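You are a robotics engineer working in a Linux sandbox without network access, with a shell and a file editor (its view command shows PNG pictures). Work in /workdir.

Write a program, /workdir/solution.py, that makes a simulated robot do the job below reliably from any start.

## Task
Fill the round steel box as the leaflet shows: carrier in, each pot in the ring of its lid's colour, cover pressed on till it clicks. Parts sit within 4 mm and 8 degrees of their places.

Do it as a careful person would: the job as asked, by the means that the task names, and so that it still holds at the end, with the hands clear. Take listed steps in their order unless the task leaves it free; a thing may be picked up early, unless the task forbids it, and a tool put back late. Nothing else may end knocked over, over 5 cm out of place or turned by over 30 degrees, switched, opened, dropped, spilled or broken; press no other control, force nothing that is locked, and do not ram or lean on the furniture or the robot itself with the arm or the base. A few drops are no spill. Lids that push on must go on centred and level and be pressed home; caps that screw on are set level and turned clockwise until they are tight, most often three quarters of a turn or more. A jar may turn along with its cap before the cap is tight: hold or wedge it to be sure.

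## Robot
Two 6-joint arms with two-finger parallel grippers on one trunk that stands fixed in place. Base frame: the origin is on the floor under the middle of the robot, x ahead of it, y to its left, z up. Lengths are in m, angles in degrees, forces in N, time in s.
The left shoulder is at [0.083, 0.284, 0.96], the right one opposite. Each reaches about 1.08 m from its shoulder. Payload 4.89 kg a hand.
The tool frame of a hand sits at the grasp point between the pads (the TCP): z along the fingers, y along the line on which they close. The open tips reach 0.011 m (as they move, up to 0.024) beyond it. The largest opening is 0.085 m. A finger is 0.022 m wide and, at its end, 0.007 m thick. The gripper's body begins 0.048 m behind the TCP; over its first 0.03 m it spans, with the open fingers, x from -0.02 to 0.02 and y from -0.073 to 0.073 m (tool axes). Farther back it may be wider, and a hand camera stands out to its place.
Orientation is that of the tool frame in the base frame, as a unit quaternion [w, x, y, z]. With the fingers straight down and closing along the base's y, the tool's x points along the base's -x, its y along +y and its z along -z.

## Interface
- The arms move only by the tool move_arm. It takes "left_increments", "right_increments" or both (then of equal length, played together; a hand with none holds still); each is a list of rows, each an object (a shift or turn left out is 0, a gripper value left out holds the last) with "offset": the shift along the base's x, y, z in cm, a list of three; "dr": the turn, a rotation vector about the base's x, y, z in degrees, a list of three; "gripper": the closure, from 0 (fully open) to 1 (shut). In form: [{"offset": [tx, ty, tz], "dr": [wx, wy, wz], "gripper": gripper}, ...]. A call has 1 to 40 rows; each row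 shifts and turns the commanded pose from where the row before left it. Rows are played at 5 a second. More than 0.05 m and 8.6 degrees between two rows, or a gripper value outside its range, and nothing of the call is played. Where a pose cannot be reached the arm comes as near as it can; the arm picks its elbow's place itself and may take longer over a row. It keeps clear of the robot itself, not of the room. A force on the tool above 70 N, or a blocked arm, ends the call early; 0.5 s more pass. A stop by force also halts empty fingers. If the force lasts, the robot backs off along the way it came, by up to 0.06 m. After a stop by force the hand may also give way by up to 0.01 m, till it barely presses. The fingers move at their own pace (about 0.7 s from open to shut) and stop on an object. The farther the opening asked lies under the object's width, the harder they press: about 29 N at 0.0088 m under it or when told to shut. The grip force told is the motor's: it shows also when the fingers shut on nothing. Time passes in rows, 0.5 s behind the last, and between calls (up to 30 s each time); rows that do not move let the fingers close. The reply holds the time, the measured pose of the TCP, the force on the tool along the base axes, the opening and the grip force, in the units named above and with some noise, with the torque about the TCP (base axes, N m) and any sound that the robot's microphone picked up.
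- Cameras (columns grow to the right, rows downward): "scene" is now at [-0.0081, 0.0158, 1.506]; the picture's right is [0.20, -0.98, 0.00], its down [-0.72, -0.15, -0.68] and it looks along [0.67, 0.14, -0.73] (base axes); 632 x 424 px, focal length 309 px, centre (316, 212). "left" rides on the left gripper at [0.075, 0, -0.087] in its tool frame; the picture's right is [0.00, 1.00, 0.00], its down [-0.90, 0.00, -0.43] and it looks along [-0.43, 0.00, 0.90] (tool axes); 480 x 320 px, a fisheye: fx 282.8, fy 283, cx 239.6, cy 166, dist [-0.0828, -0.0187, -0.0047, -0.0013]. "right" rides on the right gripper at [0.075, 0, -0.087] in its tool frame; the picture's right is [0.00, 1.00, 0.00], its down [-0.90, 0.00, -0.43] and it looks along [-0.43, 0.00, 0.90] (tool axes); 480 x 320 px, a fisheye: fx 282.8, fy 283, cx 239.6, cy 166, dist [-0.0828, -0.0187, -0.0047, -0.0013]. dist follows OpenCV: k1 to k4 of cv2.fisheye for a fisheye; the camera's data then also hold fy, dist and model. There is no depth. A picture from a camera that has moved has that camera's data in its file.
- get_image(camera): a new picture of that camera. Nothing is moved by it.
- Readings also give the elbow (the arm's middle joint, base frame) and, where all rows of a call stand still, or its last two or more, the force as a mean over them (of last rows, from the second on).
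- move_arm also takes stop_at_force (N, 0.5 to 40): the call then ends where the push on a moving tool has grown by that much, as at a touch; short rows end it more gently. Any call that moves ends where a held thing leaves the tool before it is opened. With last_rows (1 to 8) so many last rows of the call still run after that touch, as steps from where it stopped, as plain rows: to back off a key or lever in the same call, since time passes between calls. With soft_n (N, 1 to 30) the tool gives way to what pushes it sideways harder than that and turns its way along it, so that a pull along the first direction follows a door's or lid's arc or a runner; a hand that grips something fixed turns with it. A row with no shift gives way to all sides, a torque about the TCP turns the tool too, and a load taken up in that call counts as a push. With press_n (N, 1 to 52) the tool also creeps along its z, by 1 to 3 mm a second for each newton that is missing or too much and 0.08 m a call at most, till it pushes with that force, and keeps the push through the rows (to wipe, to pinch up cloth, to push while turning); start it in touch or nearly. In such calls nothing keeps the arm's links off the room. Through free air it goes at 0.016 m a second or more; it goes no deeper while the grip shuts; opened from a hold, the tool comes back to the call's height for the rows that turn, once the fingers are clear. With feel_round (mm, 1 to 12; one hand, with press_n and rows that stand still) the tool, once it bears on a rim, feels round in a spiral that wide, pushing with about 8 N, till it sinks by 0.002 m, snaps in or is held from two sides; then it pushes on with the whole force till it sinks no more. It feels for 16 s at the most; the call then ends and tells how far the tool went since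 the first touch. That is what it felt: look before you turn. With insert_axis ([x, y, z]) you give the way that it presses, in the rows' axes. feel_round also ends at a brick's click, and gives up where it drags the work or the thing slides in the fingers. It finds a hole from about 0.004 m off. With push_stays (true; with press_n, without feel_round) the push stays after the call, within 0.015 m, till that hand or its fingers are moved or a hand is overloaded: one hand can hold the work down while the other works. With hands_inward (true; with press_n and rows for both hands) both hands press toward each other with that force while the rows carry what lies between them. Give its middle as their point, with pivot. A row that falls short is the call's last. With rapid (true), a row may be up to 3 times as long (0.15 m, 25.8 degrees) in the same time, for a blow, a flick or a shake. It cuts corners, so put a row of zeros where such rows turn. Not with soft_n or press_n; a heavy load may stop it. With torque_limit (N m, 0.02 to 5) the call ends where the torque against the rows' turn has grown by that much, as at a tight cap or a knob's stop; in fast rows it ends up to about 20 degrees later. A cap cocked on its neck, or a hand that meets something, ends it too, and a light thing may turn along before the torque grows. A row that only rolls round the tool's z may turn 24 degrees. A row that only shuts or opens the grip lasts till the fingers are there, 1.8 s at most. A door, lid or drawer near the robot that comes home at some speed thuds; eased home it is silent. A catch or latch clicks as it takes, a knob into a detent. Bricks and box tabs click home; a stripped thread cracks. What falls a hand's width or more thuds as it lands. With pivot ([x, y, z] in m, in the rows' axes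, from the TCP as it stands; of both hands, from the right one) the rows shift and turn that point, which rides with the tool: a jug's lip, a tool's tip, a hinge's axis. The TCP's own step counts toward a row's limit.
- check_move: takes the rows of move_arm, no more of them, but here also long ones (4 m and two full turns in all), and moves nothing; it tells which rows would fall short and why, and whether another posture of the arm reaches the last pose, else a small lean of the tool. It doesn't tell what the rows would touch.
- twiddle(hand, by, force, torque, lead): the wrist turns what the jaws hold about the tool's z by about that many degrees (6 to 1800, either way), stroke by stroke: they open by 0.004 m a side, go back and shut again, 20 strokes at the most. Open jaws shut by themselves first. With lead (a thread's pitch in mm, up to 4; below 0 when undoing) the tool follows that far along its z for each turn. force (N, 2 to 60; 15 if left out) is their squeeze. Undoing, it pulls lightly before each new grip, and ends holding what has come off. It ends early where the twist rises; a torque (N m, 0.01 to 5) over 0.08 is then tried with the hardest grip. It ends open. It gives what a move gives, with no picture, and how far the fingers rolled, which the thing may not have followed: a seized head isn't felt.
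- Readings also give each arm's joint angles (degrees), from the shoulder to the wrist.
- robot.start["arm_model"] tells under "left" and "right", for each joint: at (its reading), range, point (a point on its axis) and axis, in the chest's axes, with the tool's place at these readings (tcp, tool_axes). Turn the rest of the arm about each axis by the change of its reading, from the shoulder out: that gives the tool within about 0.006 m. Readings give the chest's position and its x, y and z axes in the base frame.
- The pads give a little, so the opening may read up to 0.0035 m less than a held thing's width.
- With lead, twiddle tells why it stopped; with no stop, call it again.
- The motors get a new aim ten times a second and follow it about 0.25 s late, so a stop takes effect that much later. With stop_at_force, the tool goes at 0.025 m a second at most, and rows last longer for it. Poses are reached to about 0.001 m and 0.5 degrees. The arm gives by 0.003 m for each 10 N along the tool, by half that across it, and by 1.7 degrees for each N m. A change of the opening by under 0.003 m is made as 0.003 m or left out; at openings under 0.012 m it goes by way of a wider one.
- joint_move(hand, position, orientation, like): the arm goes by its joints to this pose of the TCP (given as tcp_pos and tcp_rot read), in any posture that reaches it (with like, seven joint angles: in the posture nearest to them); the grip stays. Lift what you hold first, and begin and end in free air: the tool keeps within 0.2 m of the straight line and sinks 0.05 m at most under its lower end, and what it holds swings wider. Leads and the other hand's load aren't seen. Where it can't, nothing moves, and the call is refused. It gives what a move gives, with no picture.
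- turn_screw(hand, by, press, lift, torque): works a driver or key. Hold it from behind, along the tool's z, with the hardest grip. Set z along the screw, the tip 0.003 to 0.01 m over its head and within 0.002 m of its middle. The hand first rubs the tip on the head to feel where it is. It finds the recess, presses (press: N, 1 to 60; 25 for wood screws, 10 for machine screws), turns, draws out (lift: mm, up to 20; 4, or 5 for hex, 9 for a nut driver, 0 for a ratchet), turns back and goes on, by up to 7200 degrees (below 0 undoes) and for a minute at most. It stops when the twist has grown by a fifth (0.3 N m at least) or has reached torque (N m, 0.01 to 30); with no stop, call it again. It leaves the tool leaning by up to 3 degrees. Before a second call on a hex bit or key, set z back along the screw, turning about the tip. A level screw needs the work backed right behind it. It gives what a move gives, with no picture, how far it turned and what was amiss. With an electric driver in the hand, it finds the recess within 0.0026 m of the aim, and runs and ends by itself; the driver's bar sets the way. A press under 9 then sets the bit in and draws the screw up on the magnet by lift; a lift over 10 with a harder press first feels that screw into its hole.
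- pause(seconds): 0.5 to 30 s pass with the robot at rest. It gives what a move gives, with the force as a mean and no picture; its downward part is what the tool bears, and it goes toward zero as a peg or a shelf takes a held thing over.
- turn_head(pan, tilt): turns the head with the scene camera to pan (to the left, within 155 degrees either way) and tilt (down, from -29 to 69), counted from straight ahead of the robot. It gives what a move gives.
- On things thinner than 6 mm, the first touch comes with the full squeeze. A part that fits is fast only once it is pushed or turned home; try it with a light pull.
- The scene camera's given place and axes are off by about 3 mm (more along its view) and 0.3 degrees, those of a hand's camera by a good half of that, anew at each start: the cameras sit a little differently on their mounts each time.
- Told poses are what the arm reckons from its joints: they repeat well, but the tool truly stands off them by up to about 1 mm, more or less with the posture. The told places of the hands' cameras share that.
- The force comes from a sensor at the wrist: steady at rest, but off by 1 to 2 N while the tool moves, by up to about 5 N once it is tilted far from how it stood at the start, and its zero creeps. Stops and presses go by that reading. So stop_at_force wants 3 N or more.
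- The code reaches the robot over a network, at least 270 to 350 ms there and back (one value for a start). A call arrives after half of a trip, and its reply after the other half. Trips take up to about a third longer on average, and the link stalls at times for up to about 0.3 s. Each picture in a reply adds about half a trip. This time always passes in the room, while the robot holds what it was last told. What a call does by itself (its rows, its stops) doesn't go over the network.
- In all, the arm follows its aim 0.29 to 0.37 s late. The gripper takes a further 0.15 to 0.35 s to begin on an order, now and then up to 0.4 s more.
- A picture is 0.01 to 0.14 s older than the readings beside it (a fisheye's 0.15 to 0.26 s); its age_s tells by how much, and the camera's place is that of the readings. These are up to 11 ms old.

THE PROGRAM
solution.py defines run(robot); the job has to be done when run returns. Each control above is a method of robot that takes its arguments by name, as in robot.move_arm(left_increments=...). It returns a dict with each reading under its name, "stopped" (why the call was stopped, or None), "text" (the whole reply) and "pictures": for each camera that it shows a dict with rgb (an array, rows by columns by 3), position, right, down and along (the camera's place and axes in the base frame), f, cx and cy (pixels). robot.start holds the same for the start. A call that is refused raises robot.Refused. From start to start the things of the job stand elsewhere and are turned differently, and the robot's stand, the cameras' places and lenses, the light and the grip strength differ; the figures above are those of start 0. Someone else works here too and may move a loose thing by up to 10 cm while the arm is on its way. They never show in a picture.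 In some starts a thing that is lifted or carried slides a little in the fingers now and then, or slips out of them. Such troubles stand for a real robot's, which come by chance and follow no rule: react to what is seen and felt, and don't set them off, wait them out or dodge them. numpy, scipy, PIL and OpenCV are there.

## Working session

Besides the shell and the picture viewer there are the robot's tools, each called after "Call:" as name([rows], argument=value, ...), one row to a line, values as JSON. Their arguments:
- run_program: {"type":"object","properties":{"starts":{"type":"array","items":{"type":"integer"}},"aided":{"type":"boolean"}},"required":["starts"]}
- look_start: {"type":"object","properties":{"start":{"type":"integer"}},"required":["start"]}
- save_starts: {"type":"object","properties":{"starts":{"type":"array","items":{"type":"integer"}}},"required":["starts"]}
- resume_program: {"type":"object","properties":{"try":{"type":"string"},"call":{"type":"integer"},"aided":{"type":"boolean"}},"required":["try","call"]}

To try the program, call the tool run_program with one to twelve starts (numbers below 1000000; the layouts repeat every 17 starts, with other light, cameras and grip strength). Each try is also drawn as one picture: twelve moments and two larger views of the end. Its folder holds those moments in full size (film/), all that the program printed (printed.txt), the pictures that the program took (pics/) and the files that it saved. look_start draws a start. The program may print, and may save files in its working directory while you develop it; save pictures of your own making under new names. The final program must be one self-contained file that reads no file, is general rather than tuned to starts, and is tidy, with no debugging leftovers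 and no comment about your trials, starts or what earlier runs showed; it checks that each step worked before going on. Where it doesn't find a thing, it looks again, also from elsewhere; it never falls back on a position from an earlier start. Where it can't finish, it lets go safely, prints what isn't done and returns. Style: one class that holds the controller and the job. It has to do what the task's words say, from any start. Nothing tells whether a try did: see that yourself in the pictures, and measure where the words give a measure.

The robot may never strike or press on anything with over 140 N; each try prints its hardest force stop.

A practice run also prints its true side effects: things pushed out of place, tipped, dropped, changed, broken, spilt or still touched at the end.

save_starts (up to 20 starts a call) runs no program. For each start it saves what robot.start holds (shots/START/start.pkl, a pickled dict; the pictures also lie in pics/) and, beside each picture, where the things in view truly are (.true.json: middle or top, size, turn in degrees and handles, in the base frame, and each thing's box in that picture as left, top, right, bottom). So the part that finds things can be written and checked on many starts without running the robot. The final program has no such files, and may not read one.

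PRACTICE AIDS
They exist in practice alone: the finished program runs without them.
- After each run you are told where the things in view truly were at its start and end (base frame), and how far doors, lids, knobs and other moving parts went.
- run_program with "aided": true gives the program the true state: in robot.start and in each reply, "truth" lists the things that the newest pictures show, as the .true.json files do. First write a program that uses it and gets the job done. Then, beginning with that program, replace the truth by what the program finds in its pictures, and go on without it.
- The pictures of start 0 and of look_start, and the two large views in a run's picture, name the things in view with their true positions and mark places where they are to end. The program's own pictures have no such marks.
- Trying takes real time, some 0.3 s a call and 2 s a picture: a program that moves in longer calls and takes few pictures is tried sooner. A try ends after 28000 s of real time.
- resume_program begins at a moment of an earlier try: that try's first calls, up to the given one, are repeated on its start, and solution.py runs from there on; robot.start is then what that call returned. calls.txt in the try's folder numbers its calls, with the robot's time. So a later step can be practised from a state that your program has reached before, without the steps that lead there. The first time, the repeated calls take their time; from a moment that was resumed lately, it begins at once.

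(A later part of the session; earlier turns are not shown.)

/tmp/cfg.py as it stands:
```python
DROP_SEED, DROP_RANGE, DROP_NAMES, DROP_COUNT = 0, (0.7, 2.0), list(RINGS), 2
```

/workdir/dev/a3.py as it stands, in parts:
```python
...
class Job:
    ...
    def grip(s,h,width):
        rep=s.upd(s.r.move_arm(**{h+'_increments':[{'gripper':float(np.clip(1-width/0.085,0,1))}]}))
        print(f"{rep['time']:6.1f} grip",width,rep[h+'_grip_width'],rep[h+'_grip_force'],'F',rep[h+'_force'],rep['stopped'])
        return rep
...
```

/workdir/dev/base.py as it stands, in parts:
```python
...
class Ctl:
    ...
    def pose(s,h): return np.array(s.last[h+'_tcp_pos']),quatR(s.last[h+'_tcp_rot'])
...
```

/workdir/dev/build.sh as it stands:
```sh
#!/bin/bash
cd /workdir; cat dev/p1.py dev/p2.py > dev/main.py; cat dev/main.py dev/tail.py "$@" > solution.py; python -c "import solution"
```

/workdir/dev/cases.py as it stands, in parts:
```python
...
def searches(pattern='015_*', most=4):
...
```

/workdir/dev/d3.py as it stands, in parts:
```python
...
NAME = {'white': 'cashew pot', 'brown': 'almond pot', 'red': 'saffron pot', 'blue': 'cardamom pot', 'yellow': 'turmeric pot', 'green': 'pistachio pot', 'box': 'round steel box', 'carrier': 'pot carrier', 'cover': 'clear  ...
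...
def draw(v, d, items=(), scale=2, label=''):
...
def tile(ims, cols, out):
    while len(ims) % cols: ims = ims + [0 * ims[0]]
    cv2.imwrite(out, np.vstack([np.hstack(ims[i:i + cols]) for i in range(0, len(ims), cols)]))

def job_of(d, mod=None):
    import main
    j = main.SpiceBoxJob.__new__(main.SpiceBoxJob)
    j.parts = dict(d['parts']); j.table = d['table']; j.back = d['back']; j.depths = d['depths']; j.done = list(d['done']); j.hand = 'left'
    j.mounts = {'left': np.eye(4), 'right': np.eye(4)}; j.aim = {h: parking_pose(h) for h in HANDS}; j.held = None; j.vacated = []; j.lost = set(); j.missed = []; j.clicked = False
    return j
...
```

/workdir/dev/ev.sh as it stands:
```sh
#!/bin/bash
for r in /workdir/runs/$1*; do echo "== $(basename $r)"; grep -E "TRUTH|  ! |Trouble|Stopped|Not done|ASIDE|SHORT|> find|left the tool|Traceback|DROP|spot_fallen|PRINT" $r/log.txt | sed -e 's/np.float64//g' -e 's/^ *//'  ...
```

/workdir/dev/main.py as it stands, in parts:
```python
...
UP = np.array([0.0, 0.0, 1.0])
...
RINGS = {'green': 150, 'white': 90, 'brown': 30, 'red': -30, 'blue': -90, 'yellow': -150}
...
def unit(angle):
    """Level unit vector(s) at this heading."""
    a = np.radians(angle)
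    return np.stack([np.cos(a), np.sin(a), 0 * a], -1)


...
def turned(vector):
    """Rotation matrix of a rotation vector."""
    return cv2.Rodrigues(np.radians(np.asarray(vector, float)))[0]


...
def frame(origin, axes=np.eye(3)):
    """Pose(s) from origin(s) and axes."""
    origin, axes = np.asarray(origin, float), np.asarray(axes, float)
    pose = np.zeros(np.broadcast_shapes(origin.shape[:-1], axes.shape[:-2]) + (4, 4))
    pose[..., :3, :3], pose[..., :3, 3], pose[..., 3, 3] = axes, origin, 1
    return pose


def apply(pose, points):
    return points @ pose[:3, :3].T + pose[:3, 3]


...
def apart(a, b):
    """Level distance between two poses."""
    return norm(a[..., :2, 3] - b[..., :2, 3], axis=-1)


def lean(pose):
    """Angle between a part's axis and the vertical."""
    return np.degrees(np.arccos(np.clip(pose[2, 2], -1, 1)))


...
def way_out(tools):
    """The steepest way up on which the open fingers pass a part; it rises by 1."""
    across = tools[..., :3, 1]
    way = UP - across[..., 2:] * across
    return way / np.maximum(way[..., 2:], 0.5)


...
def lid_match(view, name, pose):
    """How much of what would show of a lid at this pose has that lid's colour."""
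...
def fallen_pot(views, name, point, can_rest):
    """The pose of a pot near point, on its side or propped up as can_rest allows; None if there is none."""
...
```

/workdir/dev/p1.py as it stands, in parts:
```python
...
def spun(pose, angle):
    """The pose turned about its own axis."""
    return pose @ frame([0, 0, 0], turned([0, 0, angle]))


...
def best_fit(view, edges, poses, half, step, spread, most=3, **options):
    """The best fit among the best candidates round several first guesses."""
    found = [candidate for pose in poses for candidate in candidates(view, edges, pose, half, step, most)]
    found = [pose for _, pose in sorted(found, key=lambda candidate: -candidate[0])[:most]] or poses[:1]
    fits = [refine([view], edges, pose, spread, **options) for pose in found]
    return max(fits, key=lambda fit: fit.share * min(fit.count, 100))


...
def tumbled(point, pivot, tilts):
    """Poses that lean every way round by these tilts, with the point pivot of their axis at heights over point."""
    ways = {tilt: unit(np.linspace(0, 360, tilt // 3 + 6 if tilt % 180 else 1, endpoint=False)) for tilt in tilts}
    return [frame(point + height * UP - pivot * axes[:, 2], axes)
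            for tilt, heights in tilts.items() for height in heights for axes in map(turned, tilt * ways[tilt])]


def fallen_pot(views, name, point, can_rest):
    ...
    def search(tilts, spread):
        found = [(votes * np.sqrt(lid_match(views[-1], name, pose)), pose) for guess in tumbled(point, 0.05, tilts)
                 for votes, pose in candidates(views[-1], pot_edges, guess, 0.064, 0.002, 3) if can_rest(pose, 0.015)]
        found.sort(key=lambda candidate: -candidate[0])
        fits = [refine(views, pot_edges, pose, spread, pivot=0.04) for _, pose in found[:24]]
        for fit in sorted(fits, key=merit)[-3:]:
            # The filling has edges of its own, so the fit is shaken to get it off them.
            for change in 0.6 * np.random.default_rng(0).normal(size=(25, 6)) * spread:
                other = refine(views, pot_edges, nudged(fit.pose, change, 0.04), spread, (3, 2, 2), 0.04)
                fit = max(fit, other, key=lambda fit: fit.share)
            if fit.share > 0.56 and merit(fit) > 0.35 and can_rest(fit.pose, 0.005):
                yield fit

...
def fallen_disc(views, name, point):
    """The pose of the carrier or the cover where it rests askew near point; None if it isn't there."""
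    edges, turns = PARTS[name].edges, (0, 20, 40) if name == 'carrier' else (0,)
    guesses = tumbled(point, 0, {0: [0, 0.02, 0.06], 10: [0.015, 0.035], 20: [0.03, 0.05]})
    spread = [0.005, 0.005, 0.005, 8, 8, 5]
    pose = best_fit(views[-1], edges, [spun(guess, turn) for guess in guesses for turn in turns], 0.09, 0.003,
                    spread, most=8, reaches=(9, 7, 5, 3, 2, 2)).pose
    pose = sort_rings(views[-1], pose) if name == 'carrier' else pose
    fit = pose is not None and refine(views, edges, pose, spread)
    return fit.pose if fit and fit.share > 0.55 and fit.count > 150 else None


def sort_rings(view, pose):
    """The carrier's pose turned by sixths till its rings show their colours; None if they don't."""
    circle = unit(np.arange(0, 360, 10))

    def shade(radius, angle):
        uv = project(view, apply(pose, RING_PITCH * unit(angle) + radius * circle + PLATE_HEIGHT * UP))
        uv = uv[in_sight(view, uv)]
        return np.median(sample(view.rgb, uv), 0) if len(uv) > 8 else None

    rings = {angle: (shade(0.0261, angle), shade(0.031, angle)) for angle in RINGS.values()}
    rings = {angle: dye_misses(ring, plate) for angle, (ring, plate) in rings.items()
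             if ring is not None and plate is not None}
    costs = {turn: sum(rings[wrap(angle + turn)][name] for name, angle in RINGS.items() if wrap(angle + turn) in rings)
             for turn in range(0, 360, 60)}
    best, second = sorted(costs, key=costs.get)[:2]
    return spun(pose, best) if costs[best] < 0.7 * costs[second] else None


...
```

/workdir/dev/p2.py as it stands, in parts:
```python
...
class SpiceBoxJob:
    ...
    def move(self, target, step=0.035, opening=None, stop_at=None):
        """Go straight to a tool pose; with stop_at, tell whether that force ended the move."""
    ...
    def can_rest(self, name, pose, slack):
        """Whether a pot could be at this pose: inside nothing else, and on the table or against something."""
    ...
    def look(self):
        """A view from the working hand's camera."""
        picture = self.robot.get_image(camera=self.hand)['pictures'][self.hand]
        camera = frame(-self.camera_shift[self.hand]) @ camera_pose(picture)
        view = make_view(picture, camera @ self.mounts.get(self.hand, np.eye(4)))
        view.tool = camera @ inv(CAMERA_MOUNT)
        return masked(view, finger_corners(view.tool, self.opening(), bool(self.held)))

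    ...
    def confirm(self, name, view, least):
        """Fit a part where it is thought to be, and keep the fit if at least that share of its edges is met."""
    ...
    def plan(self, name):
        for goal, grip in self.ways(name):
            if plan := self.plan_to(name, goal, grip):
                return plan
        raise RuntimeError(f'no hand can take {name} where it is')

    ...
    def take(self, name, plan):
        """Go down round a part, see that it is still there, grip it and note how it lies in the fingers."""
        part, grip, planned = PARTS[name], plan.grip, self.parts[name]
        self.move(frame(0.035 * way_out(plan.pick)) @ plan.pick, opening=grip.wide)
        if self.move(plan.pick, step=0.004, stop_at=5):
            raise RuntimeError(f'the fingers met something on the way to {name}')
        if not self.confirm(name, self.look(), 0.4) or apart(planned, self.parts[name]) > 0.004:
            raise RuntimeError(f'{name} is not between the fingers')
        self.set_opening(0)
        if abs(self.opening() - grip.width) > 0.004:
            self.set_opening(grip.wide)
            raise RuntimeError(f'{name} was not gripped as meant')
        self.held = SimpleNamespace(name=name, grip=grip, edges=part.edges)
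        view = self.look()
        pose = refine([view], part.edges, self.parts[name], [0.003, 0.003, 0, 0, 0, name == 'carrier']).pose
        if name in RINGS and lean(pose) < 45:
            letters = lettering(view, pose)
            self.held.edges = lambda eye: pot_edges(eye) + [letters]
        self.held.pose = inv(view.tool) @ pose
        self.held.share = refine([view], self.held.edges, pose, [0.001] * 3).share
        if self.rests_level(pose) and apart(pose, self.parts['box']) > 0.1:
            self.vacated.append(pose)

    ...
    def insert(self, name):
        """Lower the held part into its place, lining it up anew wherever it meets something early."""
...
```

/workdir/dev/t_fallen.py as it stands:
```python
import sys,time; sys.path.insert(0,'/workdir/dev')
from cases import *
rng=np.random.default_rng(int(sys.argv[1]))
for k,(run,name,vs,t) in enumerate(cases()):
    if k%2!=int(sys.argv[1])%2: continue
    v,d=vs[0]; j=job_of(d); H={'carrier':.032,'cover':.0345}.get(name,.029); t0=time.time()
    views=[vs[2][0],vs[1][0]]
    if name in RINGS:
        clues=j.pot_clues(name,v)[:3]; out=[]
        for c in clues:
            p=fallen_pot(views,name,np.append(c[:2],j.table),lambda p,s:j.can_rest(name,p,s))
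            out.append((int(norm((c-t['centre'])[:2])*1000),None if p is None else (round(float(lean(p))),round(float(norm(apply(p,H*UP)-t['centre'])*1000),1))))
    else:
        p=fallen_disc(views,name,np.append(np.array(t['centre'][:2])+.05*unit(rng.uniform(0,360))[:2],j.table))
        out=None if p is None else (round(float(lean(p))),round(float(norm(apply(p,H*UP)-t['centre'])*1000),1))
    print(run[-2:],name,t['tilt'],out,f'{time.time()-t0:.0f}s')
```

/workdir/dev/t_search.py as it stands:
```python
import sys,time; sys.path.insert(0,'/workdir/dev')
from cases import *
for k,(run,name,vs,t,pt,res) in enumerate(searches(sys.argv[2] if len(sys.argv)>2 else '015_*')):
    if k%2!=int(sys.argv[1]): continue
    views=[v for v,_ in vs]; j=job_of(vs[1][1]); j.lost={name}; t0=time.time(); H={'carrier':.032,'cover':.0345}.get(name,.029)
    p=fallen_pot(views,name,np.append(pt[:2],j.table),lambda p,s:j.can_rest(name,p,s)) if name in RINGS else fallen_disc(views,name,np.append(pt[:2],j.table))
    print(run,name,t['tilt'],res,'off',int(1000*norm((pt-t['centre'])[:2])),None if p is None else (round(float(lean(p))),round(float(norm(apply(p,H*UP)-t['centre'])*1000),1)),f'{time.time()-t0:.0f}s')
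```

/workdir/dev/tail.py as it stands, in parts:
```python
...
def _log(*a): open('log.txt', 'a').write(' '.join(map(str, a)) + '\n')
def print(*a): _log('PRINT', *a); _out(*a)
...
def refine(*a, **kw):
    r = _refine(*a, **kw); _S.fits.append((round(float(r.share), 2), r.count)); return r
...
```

```bash
cd /workdir; python - <<'E'
p2=open('dev/p2.py').read()
def rep(s,a,b):
    assert s.count(a)==1,(s.count(a),a)
    return s.replace(a,b)
p2=rep(p2,'''        self.move(frame(0.035 * way_out(plan.pick)) @ plan.pick, opening=grip.wide)
        if self.move(plan.pick, step=0.004, stop_at=5):
            raise RuntimeError(f'the fingers met something on the way to {name}')
        if not self.confirm(name, self.look(), 0.4) or apart(planned, self.parts[name]) > 0.004:
            raise RuntimeError(f'{name} is not between the fingers')
''','''        for rise, how in ((0.035, dict(opening=grip.wide)), (0, dict(step=0.004, stop_at=5))):
            if self.move(frame(rise * way_out(plan.pick)) @ plan.pick, **how):
                raise RuntimeError(f'the fingers met something on the way to {name}')
            if not self.confirm(name, self.look(), 0.4) or apart(planned, self.parts[name]) > 0.004:
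                raise RuntimeError(f'{name} is no longer where it was')
''')
open('dev/p2.py','w').write(p2)
E
echo "DROP_SEED, DROP_RANGE, DROP_NAMES, DROP_COUNT = 0, (0.7, 2.0), ['carrier', 'cover'], 2" > /tmp/cfg.py; dev/build.sh /tmp/cfg.py dev/hook_drop.py
```

```text
(no output)
```

Call:
run_program(starts=[49,50,51,52,53,54], aided=true)

```text
start 49: the program ran to its end; ended at 618 s after 300 calls; force stops 0; side effects: none; picture: runs/017_start49/film.png
truly, at the start (base frame, m): round steel box middle [0.858, 0.2, 0.757], turned -45.0 degrees; pot carrier middle [0.711, 0.347, 0.772], turned -25.0 degrees; almond pot middle [0.758, 0.076, 0.769], turned 168.0 degrees; cashew pot middle [0.552, 0.253, 0.769], turned 150.0 degrees; pistachio pot middle [0.812, 0.011, 0.769], turned -61.0 degrees; turmeric pot middle [0.86, -0.052, 0.769], turned 49.0 degrees; cardamom pot middle [0.893, -0.139, 0.769], turned 137.0 degrees; saffron pot middle [0.617, 0.203, 0.769], turned 66.0 degrees; clear cover middle [1.004, 0.054, 0.774], turned -42.0 degrees
truly, at the end (base frame, m): round steel box middle [0.858, 0.2, 0.757], turned -45.0 degrees; pot carrier middle [0.857, 0.2, 0.776], turned -45.0 degrees; almond pot middle [0.912, 0.185, 0.773], turned 84.0 degrees; cashew pot middle [0.896, 0.24, 0.773], turned 126.0 degrees; pistachio pot middle [0.842, 0.253, 0.773], turned -32.0 degrees; turmeric pot middle [0.803, 0.215, 0.773], turned 104.0 degrees; cardamom pot middle [0.819, 0.16, 0.773], turned 117.0 degrees; saffron pot middle [0.871, 0.146, 0.773], turned 104.0 degrees; clear cover middle [0.858, 0.2, 0.802], turned -130.0 degrees
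truly, parts that move: red gift box left inner wall turns from 90 (shut) to 0 (open) degrees: 0 at the start, 0 to 0 on the way, 0 at the end; red gift box left wall top turns from 90 (shut) to 0 (open) degrees: 0 at the start, 0 to 0 on the way, 0 at the end; red gift box left front ear turns from 90 (shut) to 0 (open) degrees: -0 at the start, -0 to -0 on the way, -0 at the end; red gift box left outer wall turns from 90 (shut) to 0 (open) degrees: -0 at the start, -0 to -0 on the way, -0 at the end; red gift box left back ear turns from 90 (shut) to 0 (open) degrees: 0 at the start, 0 to 0 on the way, 0 at the end; red gift box front wall turns from 90 (shut) to 0 (open) degrees: 0 at the start, 0 to 0 on the way, 0 at the end; red gift box left lid wing turns from 90 (shut) to 0 (open) degrees: 0 at the start, 0 to 0 on the way, 0 at the end
Trouble: carrier slipped out of the fingers.
Trouble: red slipped out of the fingers.
Trouble: cover slipped out of the fingers.
The box is filled and its cover is on.

start 50: the program ran to its end; ended at 514 s after 266 calls; force stops 0; side effects: none; picture: runs/017_start50/film.png
truly, at the start (base frame, m): round steel box middle [0.716, 0.059, 0.757], turned -45.0 degrees; pot carrier middle [0.551, 0.205, 0.772], turned -20.0 degrees; almond pot middle [0.592, -0.041, 0.769], turned -114.0 degrees; cashew pot middle [0.532, -0.088, 0.769], turned -141.0 degrees; pistachio pot middle [0.655, -0.149, 0.769], turned 8.0 degrees; turmeric pot middle [0.355, 0.057, 0.769], turned 115.0 degrees; cardamom pot middle [0.717, -0.189, 0.769], turned 134.0 degrees; saffron pot middle [0.501, 0.019, 0.769], turned 94.0 degrees; clear cover middle [0.843, -0.103, 0.774], turned -45.0 degrees; leaflet middle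 [0.889, 0.218, 0.873], turned -45.0 degrees
truly, at the end (base frame, m): round steel box middle [0.716, 0.059, 0.757], turned -45.0 degrees; pot carrier middle [0.715, 0.059, 0.776], turned -45.0 degrees; almond pot middle [0.77, 0.043, 0.773], turned 162.0 degrees; cashew pot middle [0.755, 0.101, 0.773], turned -167.0 degrees; pistachio pot middle [0.701, 0.113, 0.773], turned 3.0 degrees; turmeric pot middle [0.662, 0.072, 0.773], turned 128.0 degrees; cardamom pot middle [0.675, 0.021, 0.773], turned 114.0 degrees; saffron pot middle [0.731, 0.004, 0.773], turned 129.0 degrees; clear cover middle [0.716, 0.059, 0.802], turned -43.0 degrees
truly, parts that move: red gift box left inner wall turns from 90 (shut) to 0 (open) degrees: 0 at the start, 0 to 0 on the way, 0 at the end; red gift box left wall top turns from 90 (shut) to 0 (open) degrees: 0 at the start, 0 to 0 on the way, 0 at the end; red gift box left outer wall turns from 90 (shut) to 0 (open) degrees: -0 at the start, -0 to -0 on the way, -0 at the end; red gift box left front ear turns from 90 (shut) to 0 (open) degrees: -0 at the start, -0 to -0 on the way, -0 at the end; red gift box left back ear turns from 90 (shut) to 0 (open) degrees: 0 at the start, 0 to 0 on the way, 0 at the end; red gift box left lid wing turns from 90 (shut) to 0 (open) degrees: 0 at the start, 0 to 0 on the way, 0 at the end
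Trouble: carrier slipped out of the fingers.
Trouble: carrier is no longer where it was.
Trouble: cover slipped out of the fingers.
The box is filled and its cover is on.

start 51: the program ran to its end; ended at 730 s after 345 calls; force stops 0; side effects: none; picture: runs/017_start51/film.png
truly, at the start (base frame, m): round steel box middle [0.787, 0.2, 0.757], turned -45.0 degrees; pot carrier middle [0.602, 0.333, 0.772], turned -30.0 degrees; almond pot middle [0.625, 0.072, 0.769], turned 166.0 degrees; cashew pot middle [0.67, -0.006, 0.769], turned -170.0 degrees; pistachio pot middle [0.828, -0.081, 0.769], turned 144.0 degrees; turmeric pot middle [0.489, 0.199, 0.769], turned -80.0 degrees; cardamom pot middle [0.881, -0.146, 0.769], turned 161.0 degrees; saffron pot middle [0.733, 0.032, 0.769], turned -135.0 degrees; clear cover middle [0.933, 0.047, 0.774], turned -49.0 degrees
truly, at the end (base frame, m): round steel box middle [0.787, 0.2, 0.757], turned -45.0 degrees; pot carrier middle [0.787, 0.199, 0.776], turned -45.0 degrees; almond pot middle [0.841, 0.184, 0.773], turned 80.0 degrees; cashew pot middle [0.828, 0.239, 0.773], turned 164.0 degrees; pistachio pot middle [0.772, 0.253, 0.773], turned 112.0 degrees; turmeric pot middle [0.733, 0.214, 0.773], turned -64.0 degrees; cardamom pot middle [0.747, 0.162, 0.773], turned 138.0 degrees; saffron pot middle [0.801, 0.145, 0.773], turned -98.0 degrees; clear cover middle [0.787, 0.2, 0.802], turned 34.0 degrees
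truly, parts that move: red gift box left inner wall turns from 90 (shut) to 0 (open) degrees: 0 at the start, 0 to 0 on the way, 0 at the end; red gift box left wall top turns from 90 (shut) to 0 (open) degrees: 0 at the start, 0 to 0 on the way, 0 at the end; red gift box left outer wall turns from 90 (shut) to 0 (open) degrees: -0 at the start, -0 to -0 on the way, -0 at the end; red gift box left front ear turns from 90 (shut) to 0 (open) degrees: -0 at the start, -0 to -0 on the way, -0 at the end; red gift box left back ear turns from 90 (shut) to 0 (open) degrees: 0 at the start, 0 to 0 on the way, 0 at the end; red gift box left lid wing turns from 90 (shut) to 0 (open) degrees: 0 at the start, 0 to 0 on the way, 0 at the end; red gift box front wall turns from 90 (shut) to 0 (open) degrees: 0 at the start, 0 to 0 on the way, 0 at the end
Trouble: carrier slipped out of the fingers.
Trouble: cover slipped out of the fingers.
Trouble: cover was not found.
The box is filled and its cover is on.

start 52: the program ran to its end; ended at 372 s after 210 calls; force stops 0; side effects: none; picture: runs/017_start52/film.png
truly, at the start (base frame, m): round steel box middle [0.681, 0.165, 0.757], turned -45.0 degrees; pot carrier middle [0.527, 0.313, 0.772], turned -24.0 degrees; almond pot middle [0.558, -0.025, 0.769], turned -76.0 degrees; cashew pot middle [0.374, 0.237, 0.769], turned 8.0 degrees; pistachio pot middle [0.637, 0.009, 0.769], turned -139.0 degrees; turmeric pot middle [0.453, 0.096, 0.769], turned -103.0 degrees; cardamom pot middle [0.672, -0.08, 0.769], turned 6.0 degrees; saffron pot middle [0.327, 0.163, 0.769], turned -8.0 degrees; clear cover middle [0.823, -0.006, 0.774], turned -45.0 degrees; leaflet middle [0.833, 0.345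, 0.873], turned -44.0 degrees; red gift box left front ear middle [0.904, -0.333, 0.741], turned to -0.0 degrees (shut 90.0, open 0.0); red gift box left inner wall middle [0.906, -0.209, 0.741], turned to 0.0 degrees (shut 90.0, open 0.0); red gift box left wall top middle [0.932, -0.234, 0.741], turned to 0.0 degrees (shut 90.0, open 0.0); red gift box left outer wall middle [0.959, -0.261, 0.741], turned to -0.0 degrees (shut 90.0, open 0.0); red gift box front wall middle [0.982, -0.411, 0.741], turned to 0.0 degrees (shut 90.0, open 0.0)
truly, at the end (base frame, m): round steel box middle [0.681, 0.165, 0.757], turned -45.0 degrees; pot carrier middle [0.681, 0.165, 0.776], turned -45.0 degrees; almond pot middle [0.735, 0.15, 0.773], turned -157.0 degrees; cashew pot middle [0.721, 0.205, 0.773], turned -18.0 degrees; pistachio pot middle [0.667, 0.22, 0.773], turned -100.0 degrees; turmeric pot middle [0.628, 0.179, 0.773], turned -89.0 degrees; cardamom pot middle [0.642, 0.126, 0.773], turned -15.0 degrees; saffron pot middle [0.696, 0.111, 0.773], turned 26.0 degrees; clear cover middle [0.681, 0.165, 0.802], turned -45.0 degrees
truly, parts that move: red gift box left front ear turns from 90 (shut) to 0 (open) degrees: -0 at the start, -0 to -0 on the way, -0 at the end; red gift box left inner wall turns from 90 (shut) to 0 (open) degrees: 0 at the start, 0 to 0 on the way, 0 at the end; red gift box left wall top turns from 90 (shut) to 0 (open) degrees: 0 at the start, 0 to 0 on the way, 0 at the end; red gift box left outer wall turns from 90 (shut) to 0 (open) degrees: -0 at the start, -0 to -0 on the way, -0 at the end; red gift box front wall turns from 90 (shut) to 0 (open) degrees: 0 at the start, 0 to 0 on the way, 0 at the end; red gift box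 left back ear turns from 90 (shut) to 0 (open) degrees: 0 at the start, 0 to 0 on the way, 0 at the end; red gift box left lid wing turns from 90 (shut) to 0 (open) degrees: 0 at the start, 0 to 0 on the way, 0 at the end
Trouble: carrier slipped out of the fingers.
Trouble: cover slipped out of the fingers.
The box is filled and its cover is on.

start 53: the program ran to its end; ended at 416 s after 228 calls; force stops 0; side effects: none; picture: runs/017_start53/film.png
truly, at the start (base frame, m): round steel box middle [0.681, 0.165, 0.757], turned -45.0 degrees; pot carrier middle [0.534, 0.312, 0.772], turned -25.0 degrees; almond pot middle [0.625, 0.016, 0.769], turned 150.0 degrees; cashew pot middle [0.383, 0.171, 0.769], turned 83.0 degrees; pistachio pot middle [0.748, -0.116, 0.769], turned -63.0 degrees; turmeric pot middle [0.439, 0.106, 0.769], turned -65.0 degrees; cardamom pot middle [0.786, -0.185, 0.769], turned 20.0 degrees; saffron pot middle [0.553, 0.074, 0.769], turned -158.0 degrees; clear cover middle [0.834, 0.012, 0.774], turned -45.0 degrees; leaflet middle [0.854, 0.314, 0.873], turned -46.0 degrees; red gift box left front ear middle [0.904, -0.333, 0.741], turned to -0.0 degrees (shut 90.0, open 0.0); red gift box left inner wall middle [0.906, -0.209, 0.741], turned to 0.0 degrees (shut 90.0, open 0.0); red gift box left wall top middle [0.932, -0.235, 0.741], turned to 0.0 degrees (shut 90.0, open 0.0); red gift box left outer wall middle [0.958, -0.261, 0.741], turned to -0.0 degrees (shut 90.0, open 0.0); red gift box front wall middle [0.981, -0.412, 0.741], turned to 0.0 degrees (shut 90.0, open 0.0); red gift box middle [1.045, -0.348, 0.741], turned -45.0 degrees
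truly, at the end (base frame, m): round steel box middle [0.681, 0.165, 0.757], turned -45.0 degrees; pot carrier middle [0.681, 0.164, 0.776], turned -45.0 degrees; almond pot middle [0.736, 0.15, 0.773], turned 71.0 degrees; cashew pot middle [0.721, 0.204, 0.773], turned 62.0 degrees; pistachio pot middle [0.667, 0.218, 0.773], turned -26.0 degrees; turmeric pot middle [0.628, 0.178, 0.773], turned -55.0 degrees; cardamom pot middle [0.643, 0.125, 0.773], turned 0.0 degrees; saffron pot middle [0.697, 0.111, 0.773], turned -127.0 degrees; clear cover middle [0.681, 0.165, 0.802], turned -44.0 degrees
truly, parts that move: red gift box left front ear turns from 90 (shut) to 0 (open) degrees: -0 at the start, -0 to -0 on the way, -0 at the end; red gift box left inner wall turns from 90 (shut) to 0 (open) degrees: 0 at the start, 0 to 0 on the way, 0 at the end; red gift box left wall top turns from 90 (shut) to 0 (open) degrees: 0 at the start, 0 to 0 on the way, 0 at the end; red gift box left outer wall turns from 90 (shut) to 0 (open) degrees: -0 at the start, -0 to -0 on the way, -0 at the end; red gift box front wall turns from 90 (shut) to 0 (open) degrees: 0 at the start, 0 to 0 on the way, 0 at the end; red gift box left back ear turns from 90 (shut) to 0 (open) degrees: 0 at the start, 0 to 0 on the way, 0 at the end; red gift box left lid wing turns from 90 (shut) to 0 (open) degrees: 0 at the start, 0 to 0 on the way, 0 at the end
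Trouble: carrier slipped out of the fingers.
Trouble: white is no longer where it was.
Trouble: cover slipped out of the fingers.
The box is filled and its cover is on.

start 54: the program ran to its end; ended at 422 s after 229 calls; force stops 0; side effects: none; picture: runs/017_start54/film.png
truly, at the start (base frame, m): round steel box middle [0.836, 0.215, 0.757], turned -50.0 degrees; pot carrier middle [0.679, 0.381, 0.772], turned -24.0 degrees; almond pot middle [0.745, -0.007, 0.769], turned -57.0 degrees; cashew pot middle [0.503, 0.26, 0.769], turned 96.0 degrees; pistachio pot middle [0.839, -0.057, 0.769], turned 47.0 degrees; turmeric pot middle [0.604, 0.202, 0.769], turned 91.0 degrees; cardamom pot middle [0.882, -0.111, 0.769], turned -51.0 degrees; saffron pot middle [0.677, 0.138, 0.769], turned -102.0 degrees; clear cover middle [0.978, 0.009, 0.774], turned -45.0 degrees
truly, at the end (base frame, m): round steel box middle [0.836, 0.215, 0.757], turned -50.0 degrees; pot carrier middle [0.836, 0.216, 0.776], turned -45.0 degrees; almond pot middle [0.89, 0.201, 0.773], turned -142.0 degrees; cashew pot middle [0.875, 0.253, 0.773], turned 71.0 degrees; pistachio pot middle [0.821, 0.268, 0.773], turned 30.0 degrees; turmeric pot middle [0.781, 0.232, 0.773], turned 95.0 degrees; cardamom pot middle [0.798, 0.175, 0.773], turned -10.0 degrees; saffron pot middle [0.851, 0.161, 0.773], turned -72.0 degrees; clear cover middle [0.836, 0.215, 0.802], turned 161.0 degrees
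truly, parts that move: red gift box left inner wall turns from 90 (shut) to 0 (open) degrees: 0 at the start, 0 to 0 on the way, 0 at the end; red gift box left wall top turns from 90 (shut) to 0 (open) degrees: 0 at the start, 0 to 0 on the way, 0 at the end; red gift box left front ear turns from 90 (shut) to 0 (open) degrees: -0 at the start, -0 to -0 on the way, -0 at the end; red gift box left outer wall turns from 90 (shut) to 0 (open) degrees: -0 at the start, -0 to -0 on the way, -0 at the end; red gift box left back ear turns from 90 (shut) to 0 (open) degrees: 0 at the start, 0 to 0 on the way, 0 at the end; red gift box front wall turns from 90 (shut) to 0 (open) degrees: 0 at the start, 0 to 0 on the way, 0 at the end; red gift box left lid wing turns from 90 (shut) to 0 (open) degrees: 0 at the start, 0 to 0 on the way, 0 at the end
Trouble: carrier slipped out of the fingers.
Trouble: cover slipped out of the fingers.
The box is filled and its cover is on.
```

```bash
cd /workdir; dev/ev.sh 017 | grep -v "PRINT\|DROPS"; grep -h "stopped in row" runs/017*/log.txt | grep -v " 4 \[" | cut -c1-150 | head -20
```

```text
== 017_start49
FAKE DROP carrier 2 4
> find carrier
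spot_fallen carrier True  err [ 0.6 -0.3 -0. ] lean 8.1/8 2.8s
plan carrier left [40  0 -8] [50  0  0] ASIDE 0.06 0.2s
282.1 l 6  [0.6175, 0.2023, 0.8822] F [-0.5, 0.0, 0.2] w 0.0352 stopped in row 6 (left hand): the held thing left the tool; the co
> find red
spot_fallen red True  err [-0.2 -0.8  0.8] lean 89.0/89 8.8s
plan red left [62 49 -1] [ 70 -40   0] ASIDE 0.068 0.4s
FAKE DROP cover 2 2
> find cover
spot_fallen cover True  err [ 0.6 -0.6  0.4] lean 11.5/11 1.6s
plan cover left [135 -23   0] [ 55 -35   0] ASIDE 0.06 0.2s
plan cover left [131 -24   1] [ 55 -35   0] ASIDE 0.06 0.2s
== 017_start50
FAKE DROP carrier 2 6
> find carrier
spot_fallen carrier True  err [-0.2  0.9 -0.7] lean 0.1/0 2.8s
plan carrier left [17  0  0] [34  0  0] ASIDE 0.06 0.2s
plan carrier left [22  0  0] [39  0  0] ASIDE 0.06 0.2s
TRUTH pot carrier [0.551, 0.205, 0.772] -> [0.529, 0.142, 0.772] -20.0 0
! take carrier RuntimeError('carrier is no longer where it was') 
FAKE DROP cover 2 3
TRUTH cashew pot [0.756, 0.097, 0.773] -> [0.754, 0.101, 0.773] -167.0 0
> find cover
spot_fallen cover True  err [0.8 0.1 0.2] lean 22.4/23 1.6s
plan cover right [45  1 22] [44  0  0] ASIDE 0.06 0.2s
plan cover right [45  0 23] [44  0  0] ASIDE 0.06 0.2s
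== 017_start51
FAKE DROP carrier 2 9
> find carrier
spot_fallen carrier True  err [-0.1  0.3 -0.2] lean 13.1/13 2.9s
plan carrier left [45 -7 11] [60  0  0] ASIDE 0.06 0.2s
TRUTH almond pot [0.625, 0.072, 0.769] -> [0.594, 0.158, 0.769] 165.0 0
> find brown
FAKE DROP cover 2 7
> find cover
spot_fallen cover False  err [-36.5   7.6 -34.3] lean 0.0/24 1.5s
spot_fallen cover False  err [-36.5   7.6 -34.3] lean 0.0/24 1.4s
spot_fallen cover False  err [-36.5   7.6 -34.3] lean 0.0/24 1.5s
spot_fallen cover False  err [-36.5   7.6 -34.3] lean 0.0/24 1.8s
spot_fallen cover False  err [-36.5   7.6 -34.3] lean 0.0/24 1.6s
spot_fallen cover False  err [-36.5   7.6 -34.3] lean 0.0/24 1.5s
spot_fallen cover False  err [-36.5   7.6 -34.3] lean 0.0/24 1.6s
spot_fallen cover False  err [-36.5   7.6 -34.3] lean 0.0/24 1.5s
spot_fallen cover False  err [-36.5   7.6 -34.3] lean 0.0/24 1.6s
! find cover RuntimeError('cover was not found') 
! approach cover RuntimeError('cover was not found') 
> find cover
spot_fallen cover True  err [-0.1  0.3  1.5] lean 23.8/24 1.7s
plan cover left [  5 -12   8] [45 10  0] ASIDE 0.06 0.2s
== 017_start52
TRUTH pot carrier [0.527, 0.313, 0.772] -> [0.496, 0.284, 0.772] -24.0 0
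FAKE DROP carrier 2 0
> find carrier
FAKE DROP cover 1 4
> find cover
== 017_start53
FAKE DROP carrier 1 3
> find carrier
TRUTH cashew pot [0.383, 0.171, 0.769] -> [0.458, 0.218, 0.769] 85.0 0
! take white RuntimeError('white is no longer where it was') 
FAKE DROP cover 1 3
> find cover
== 017_start54
FAKE DROP carrier 2 0
> find carrier
FAKE DROP cover 2 10
TRUTH turmeric pot [0.782, 0.229, 0.773] -> [0.781, 0.232, 0.773] 95.0 0
> find cover
spot_fallen cover True  err [-0.1 -0.5  1. ] lean 21.4/21 1.6s
plan cover left [135  -9   0] [130 -30   0] ASIDE 0.06 0.2s
plan cover left [135  -8   0] [130 -30   0] ASIDE 0.06 0.2s
   282.1 l 6  [0.6175, 0.2023, 0.8822] F [-0.5, 0.0, 0.2] w 0.0352 stopped in row 6 (left hand): the held thing left the tool; the commanded p  
     607.7 l 26 20 [0.8574, 0.1995, 0.8429] F [-0.2, 0.1, 1.4] w 0.0276 stopped in row 14 (left hand): the force on the tool changed by as much as  sn
     503.9 r 26 20 [0.7169, 0.0593, 0.8398] F [-0.7, -0.6, 0.8] w 0.0275 stopped in row 17 (right hand): the force on the tool changed by as much as s
     720.1 l 26 20 [0.787, 0.1998, 0.8428] F [-1.0, -0.1, 0.4] w 0.0272 stopped in row 13 (left hand): the force on the tool changed by as much as  sn
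     362.1 l 26 20 [0.6811, 0.1651, 0.8428] F [-0.7, 0.5, 2.2] w 0.0279 stopped in row 12 (left hand): the force on the tool changed by as much as  sn
     404.9 r 26 20 [0.6807, 0.1643, 0.8433] F [-0.4, -0.1, 0.9] w 0.0279 stopped in row 15 (right hand): the force on the tool changed by as much as s
     412.2 l 26 20 [0.8397, 0.2194, 0.8428] F [0.8, -0.5, 0.0] w 0.0281 stopped in row 13 (left hand): the force on the tool changed by as much as  sn
```

```bash
cd /workdir; cat > /tmp/u.py <<'E'
import sys,time; sys.path.insert(0,'/workdir/dev')
from cases import *
ims=[]
for k,(run,name,vs,t,pt,res) in enumerate(searches('017_*',3)):
    if name in RINGS: continue
    views=[v for v,_ in vs]; c=np.array(t['centre']); tilt=t['tilt']; H={'carrier':.032,'cover':.0345}[name]
    if name=='carrier': continue
    best=None
    for h in range(0,360,6):
        ax=turned(tilt*unit(h)); p=frame(c-H*ax[:,2],ax)
        f=refine(views,cover_edges,p,[0.002]*3+[2,2,0],(5,3,2,2),H)
        if best is None or f.share>best.share: best=f
    print(run,name,tilt,res,'share %.2f n %d'%(best.share,best.count),'off',np.round((best.pose[:3,3]-pt)*1000),best.pose[2,3]-.74,[round(refine([v],cover_edges,best.pose,[1e-5],(2,)).share,2) for v in views])
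    if run.startswith('51'): ims+=[draw(v,d,[(cover_edges,best.pose,(255,0,255))],1,run) for v,d in vs]
tile(ims,3,'/workdir/m0.png')
E
python /tmp/u.py
```

```text
49:94 cover 11 True share 0.77 n 483 off [ 14. -20. -21.] 0.018552365617192534 [np.float64(0.84), np.float64(0.67)]
50:84 cover 23 True share 0.73 n 462 off [-7.  7. -5.] 0.03635822844609693 [np.float64(0.84), np.float64(0.6)]
51:83 cover 24 False share 0.63 n 449 off [23. -5. -1.] 0.038733165574563966 [np.float64(0.77), np.float64(0.4)]
51:86 cover 24 False share 0.63 n 451 off [23. -5. -1.] 0.03843042508713135 [np.float64(0.76), np.float64(0.42)]
51:89 cover 24 False share 0.54 n 66 off [251.  -4.  -3.] 0.03801655580553076 [np.float64(0.53), np.float64(0.64)]
51:116 cover 24 True share 0.57 n 442 off [23. -4. -1.] 0.039002995820721864 [np.float64(0.68), np.float64(0.44)]
54:70 cover 21 True share 0.72 n 488 off [ 11. -18.  -5.] 0.03483497096615584 [np.float64(0.88), np.float64(0.49)]
```

View /workdir/m0.png

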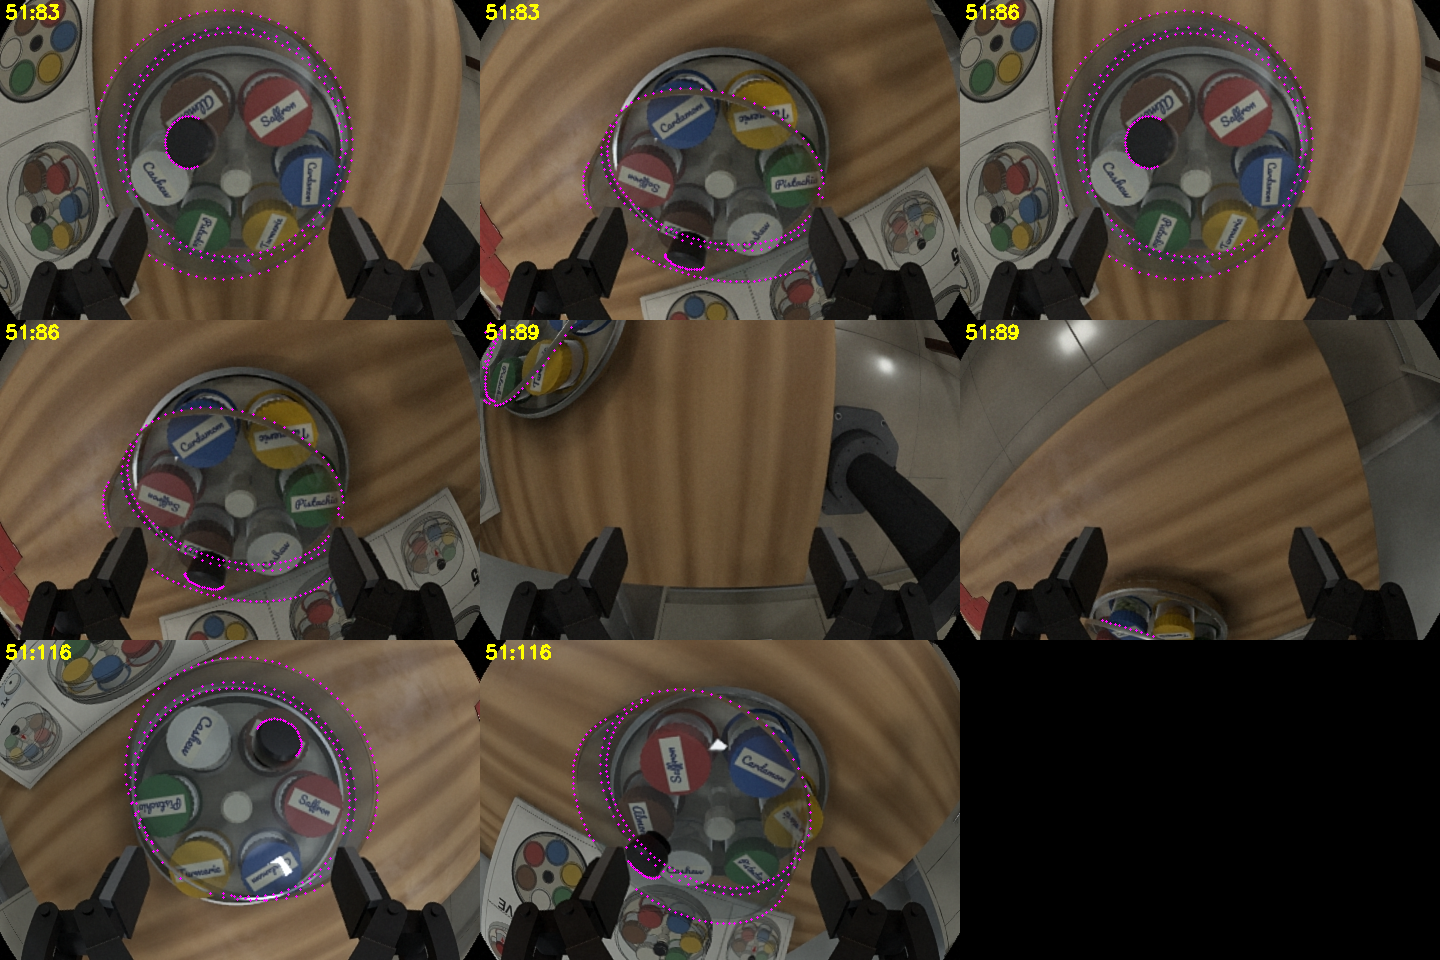

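```bash
cd /workdir; python - <<'E'
p1=open('dev/p1.py').read()
def rep(s,a,b):
    assert s.count(a)==1,(s.count(a),a)
    return s.replace(a,b)
p1=rep(p1,p1[p1.index("    guesses = tumbled(point, 0, {0: [0, 0.02"):p1.index('def sort_rings(')],'''    guesses = tumbled(point, 0, {0: [0, 0.02, 0.06], 10: [0.015, 0.035], 20: [0.03, 0.05], 30: [0.045]})
    guesses = [spun(guess, turn) for guess in guesses for turn in turns]
    spread, fits = [0.005, 0.005, 0.005, 8, 8, 5], []
    for view in views:
        pose = best_fit(view, edges, guesses, 0.09, 0.003, spread, most=8, reaches=(9, 7, 5, 3, 2, 2)).pose
        pose = sort_rings(view, pose) if name == 'carrier' else pose
        fits += [] if pose is None else [refine(views, edges, pose, spread)]
    fits = [(fit.share, fit.pose) for fit in fits if fit.share > 0.52 and fit.count > 250]
    return max(fits, key=lambda fit: fit[0], default=(0, None))[1]


''')
open('dev/p1.py','w').write(p1)
E
dev/build.sh; sed -i "s/searches(sys.argv\[2\] if len(sys.argv)>2 else '015_\*')/searches(sys.argv[2] if len(sys.argv)>2 else '015_*', 9)/" dev/t_search.py; (python dev/t_search.py 0 '017*' > /tmp/o0 2>&1 &  python dev/t_search.py 1 '017*' > /tmp/o1 2>&1; wait); cat /tmp/o0 /tmp/o1 | sort; (python dev/t_fallen.py 0 > /tmp/o0 2>&1 &  python dev/t_fallen.py 1 > /tmp/o1 2>&1; wait); cat /tmp/o0 /tmp/o1 | sort
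```

```text
49:15 carrier 8 True off 67 (8, 0.7) 8s
49:57 red 89 True off 11 (89, 1.1) 10s
49:94 cover 11 True off 30 (12, 1.0) 4s
50:15 carrier 0 True off 42 (0, 1.2) 8s
50:84 cover 23 True off 2 (22, 0.8) 4s
51:101 cover 24 False off 126 None 4s
51:104 cover 24 False off 368 None 4s
51:107 cover 24 False off 231 None 4s
51:116 cover 24 True off 37 (24, 1.5) 4s
51:15 carrier 13 True off 8 (13, 0.3) 7s
51:83 cover 24 False off 37 (24, 1.3) 4s
51:86 cover 24 False off 37 (24, 1.0) 4s
51:89 cover 24 False off 265 None 4s
51:92 cover 24 False off 221 None 4s
51:95 cover 24 False off 409 None 4s
51:98 cover 24 False off 194 None 4s
54:70 cover 21 True off 32 (21, 1.1) 4s
17 brown 0 [(13, (1, 0.4)), (94, None), (340, None)] 26s
17 white 0 [(146, None), (162, None), (12, (0, 0.8))] 26s
18 white 89 [(10, (89, 0.9)), (176, (61, 182.0)), (145, (28, 139.5))] 25s
19 cover 21 (22, 1.0) 4s
20 green 89 [(17, (89, 0.6)), (227, None), (276, None)] 26s
21 green 0 [(9, (0, 1.1)), (41, (0, 1.1)), (248, None)] 27s
22 green 89 [(6, (89, 2.4)), (227, None), (172, None)] 26s
23 brown 89 [(13, (89, 1.0)), (233, None), (183, None)] 27s
23 green 0 [(3, (0, 0.7)), (184, None), (140, None)] 27s
24 white 89 [(406, None), (319, None), (337, None)] 20s
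25 green 89 [(17, (89, 1.1)), (36, (89, 1.1)), (112, None)] 28s
26 green 89 [(17, (89, 0.9)), (175, None), (194, None)] 27s
27 green 67 [(15, (65, 5.3)), (40, (65, 5.3)), (182, None)] 27s
28 carrier 7 (7, 1.2) 8s
29 carrier 9 (9, 0.8) 7s
30 carrier 7 (7, 0.9) 8s
32 cover 13 (14, 0.5) 4s
33 cover 21 (21, 2.0) 4s
34 cover 13 (14, 1.1) 4s
35 carrier 0 (0, 1.3) 8s
36 carrier 8 (8, 1.2) 8s
```

```bash
cd /workdir; cat > dev/t_false.py <<'E'
import sys,time; sys.path.insert(0,'/workdir/dev')
from cases import *
cs=list(searches('01[57]_*',12))
for k,(run,name,vs,t,pt,res) in enumerate(cs):
    if k%2!=int(sys.argv[1]): continue
    views=[v for v,_ in vs]; j=job_of(vs[1][1])
    if name in ('cover','carrier') or 'white' in j.done and norm((pt-j.parts['box'][:3,3])[:2])<.13: continue
    for n in ('white','brown'):
        t=vs[1][1]['truth'][NAME[n]]
        if n in j.done and norm((pt-t['centre'])[:2])<.12: continue
        if n=='brown' and k%4>1: continue
        j.lost={n}
        p=fallen_pot(views,n,np.append(pt[:2],j.table),lambda p,s:j.can_rest(n,p,s))
        if p is not None:
            f=refine(views,pot_edges,p,[1e-5],(2,))
            print(run,n,'tobox',int(1000*norm((pt-j.parts['box'][:3,3])[:2])),(round(float(lean(p))),round(float(norm(apply(p,.029*UP)-t['centre'])*1000),1)),round(f.share,2),f.count,[round(lid_match(v,n,p),2) for v in views],flush=True)
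        else: print('.',end='')
E
(python dev/t_false.py 0 > /tmp/o0 2>&1 &  python dev/t_false.py 1 > /tmp/o1 2>&1; wait); cat /tmp/o0 /tmp/o1 | sed 's/np.float..//g'
```

```text
.......45:44 white tobox 90 (67, 0.9) 0.75 232 [(0.7), (0.7)]
..............48:46 brown tobox 147 (89, 0.8) 0.59 289 [(0.52), (0.59)]
....45:27 white tobox 51 (66, 0.8) 0.79 241 [(0.71), (0.75)]
.45:32 white tobox 51 (66, 0.8) 0.74 245 [(0.69), (0.75)]
.......46:59 brown tobox 240 (180, 241.5) 0.78 161 [(0.35), (0.36)]
........48:29 white tobox 324 (89, 0.7) 0.58 287 [(0.69), (0.56)]
...
```

```bash
cd /workdir; sed -i 's/fit.share > 0.56 and merit/fit.share > 0.54 and merit/' dev/p1.py; cat > dev/hook_box.py <<'E'

def HOOK(job):
    """Practice only: make the program's idea of the box wrong, as if the box had been moved."""
    import hashlib
    seed = int(hashlib.md5(job.robot.start['pictures']['scene']['rgb'].tobytes()).hexdigest()[:8], 16)
    rng = np.random.default_rng(seed)
    todo = {'carrier', str(rng.choice(list(RINGS))), 'cover'}
    take = job.take
    def faulty(name, plan):
        take(name, plan)
        if name in todo:
            todo.remove(name)
            shift = rng.choice([0.008, 0.03, 0.06, 0.1]) * unit(job.back + rng.uniform(70, 290))
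            _log('DROP FAKE SHIFT', name, shift)
            for n in ['box', *job.done]: job.parts[n] = frame(shift) @ job.parts[n]
            for k in ('over', 'place', 'goal'): setattr(plan, k, frame(shift) @ getattr(plan, k))
    job.take = faulty
E
dev/build.sh dev/hook_box.py
```

```text
(no output)
```

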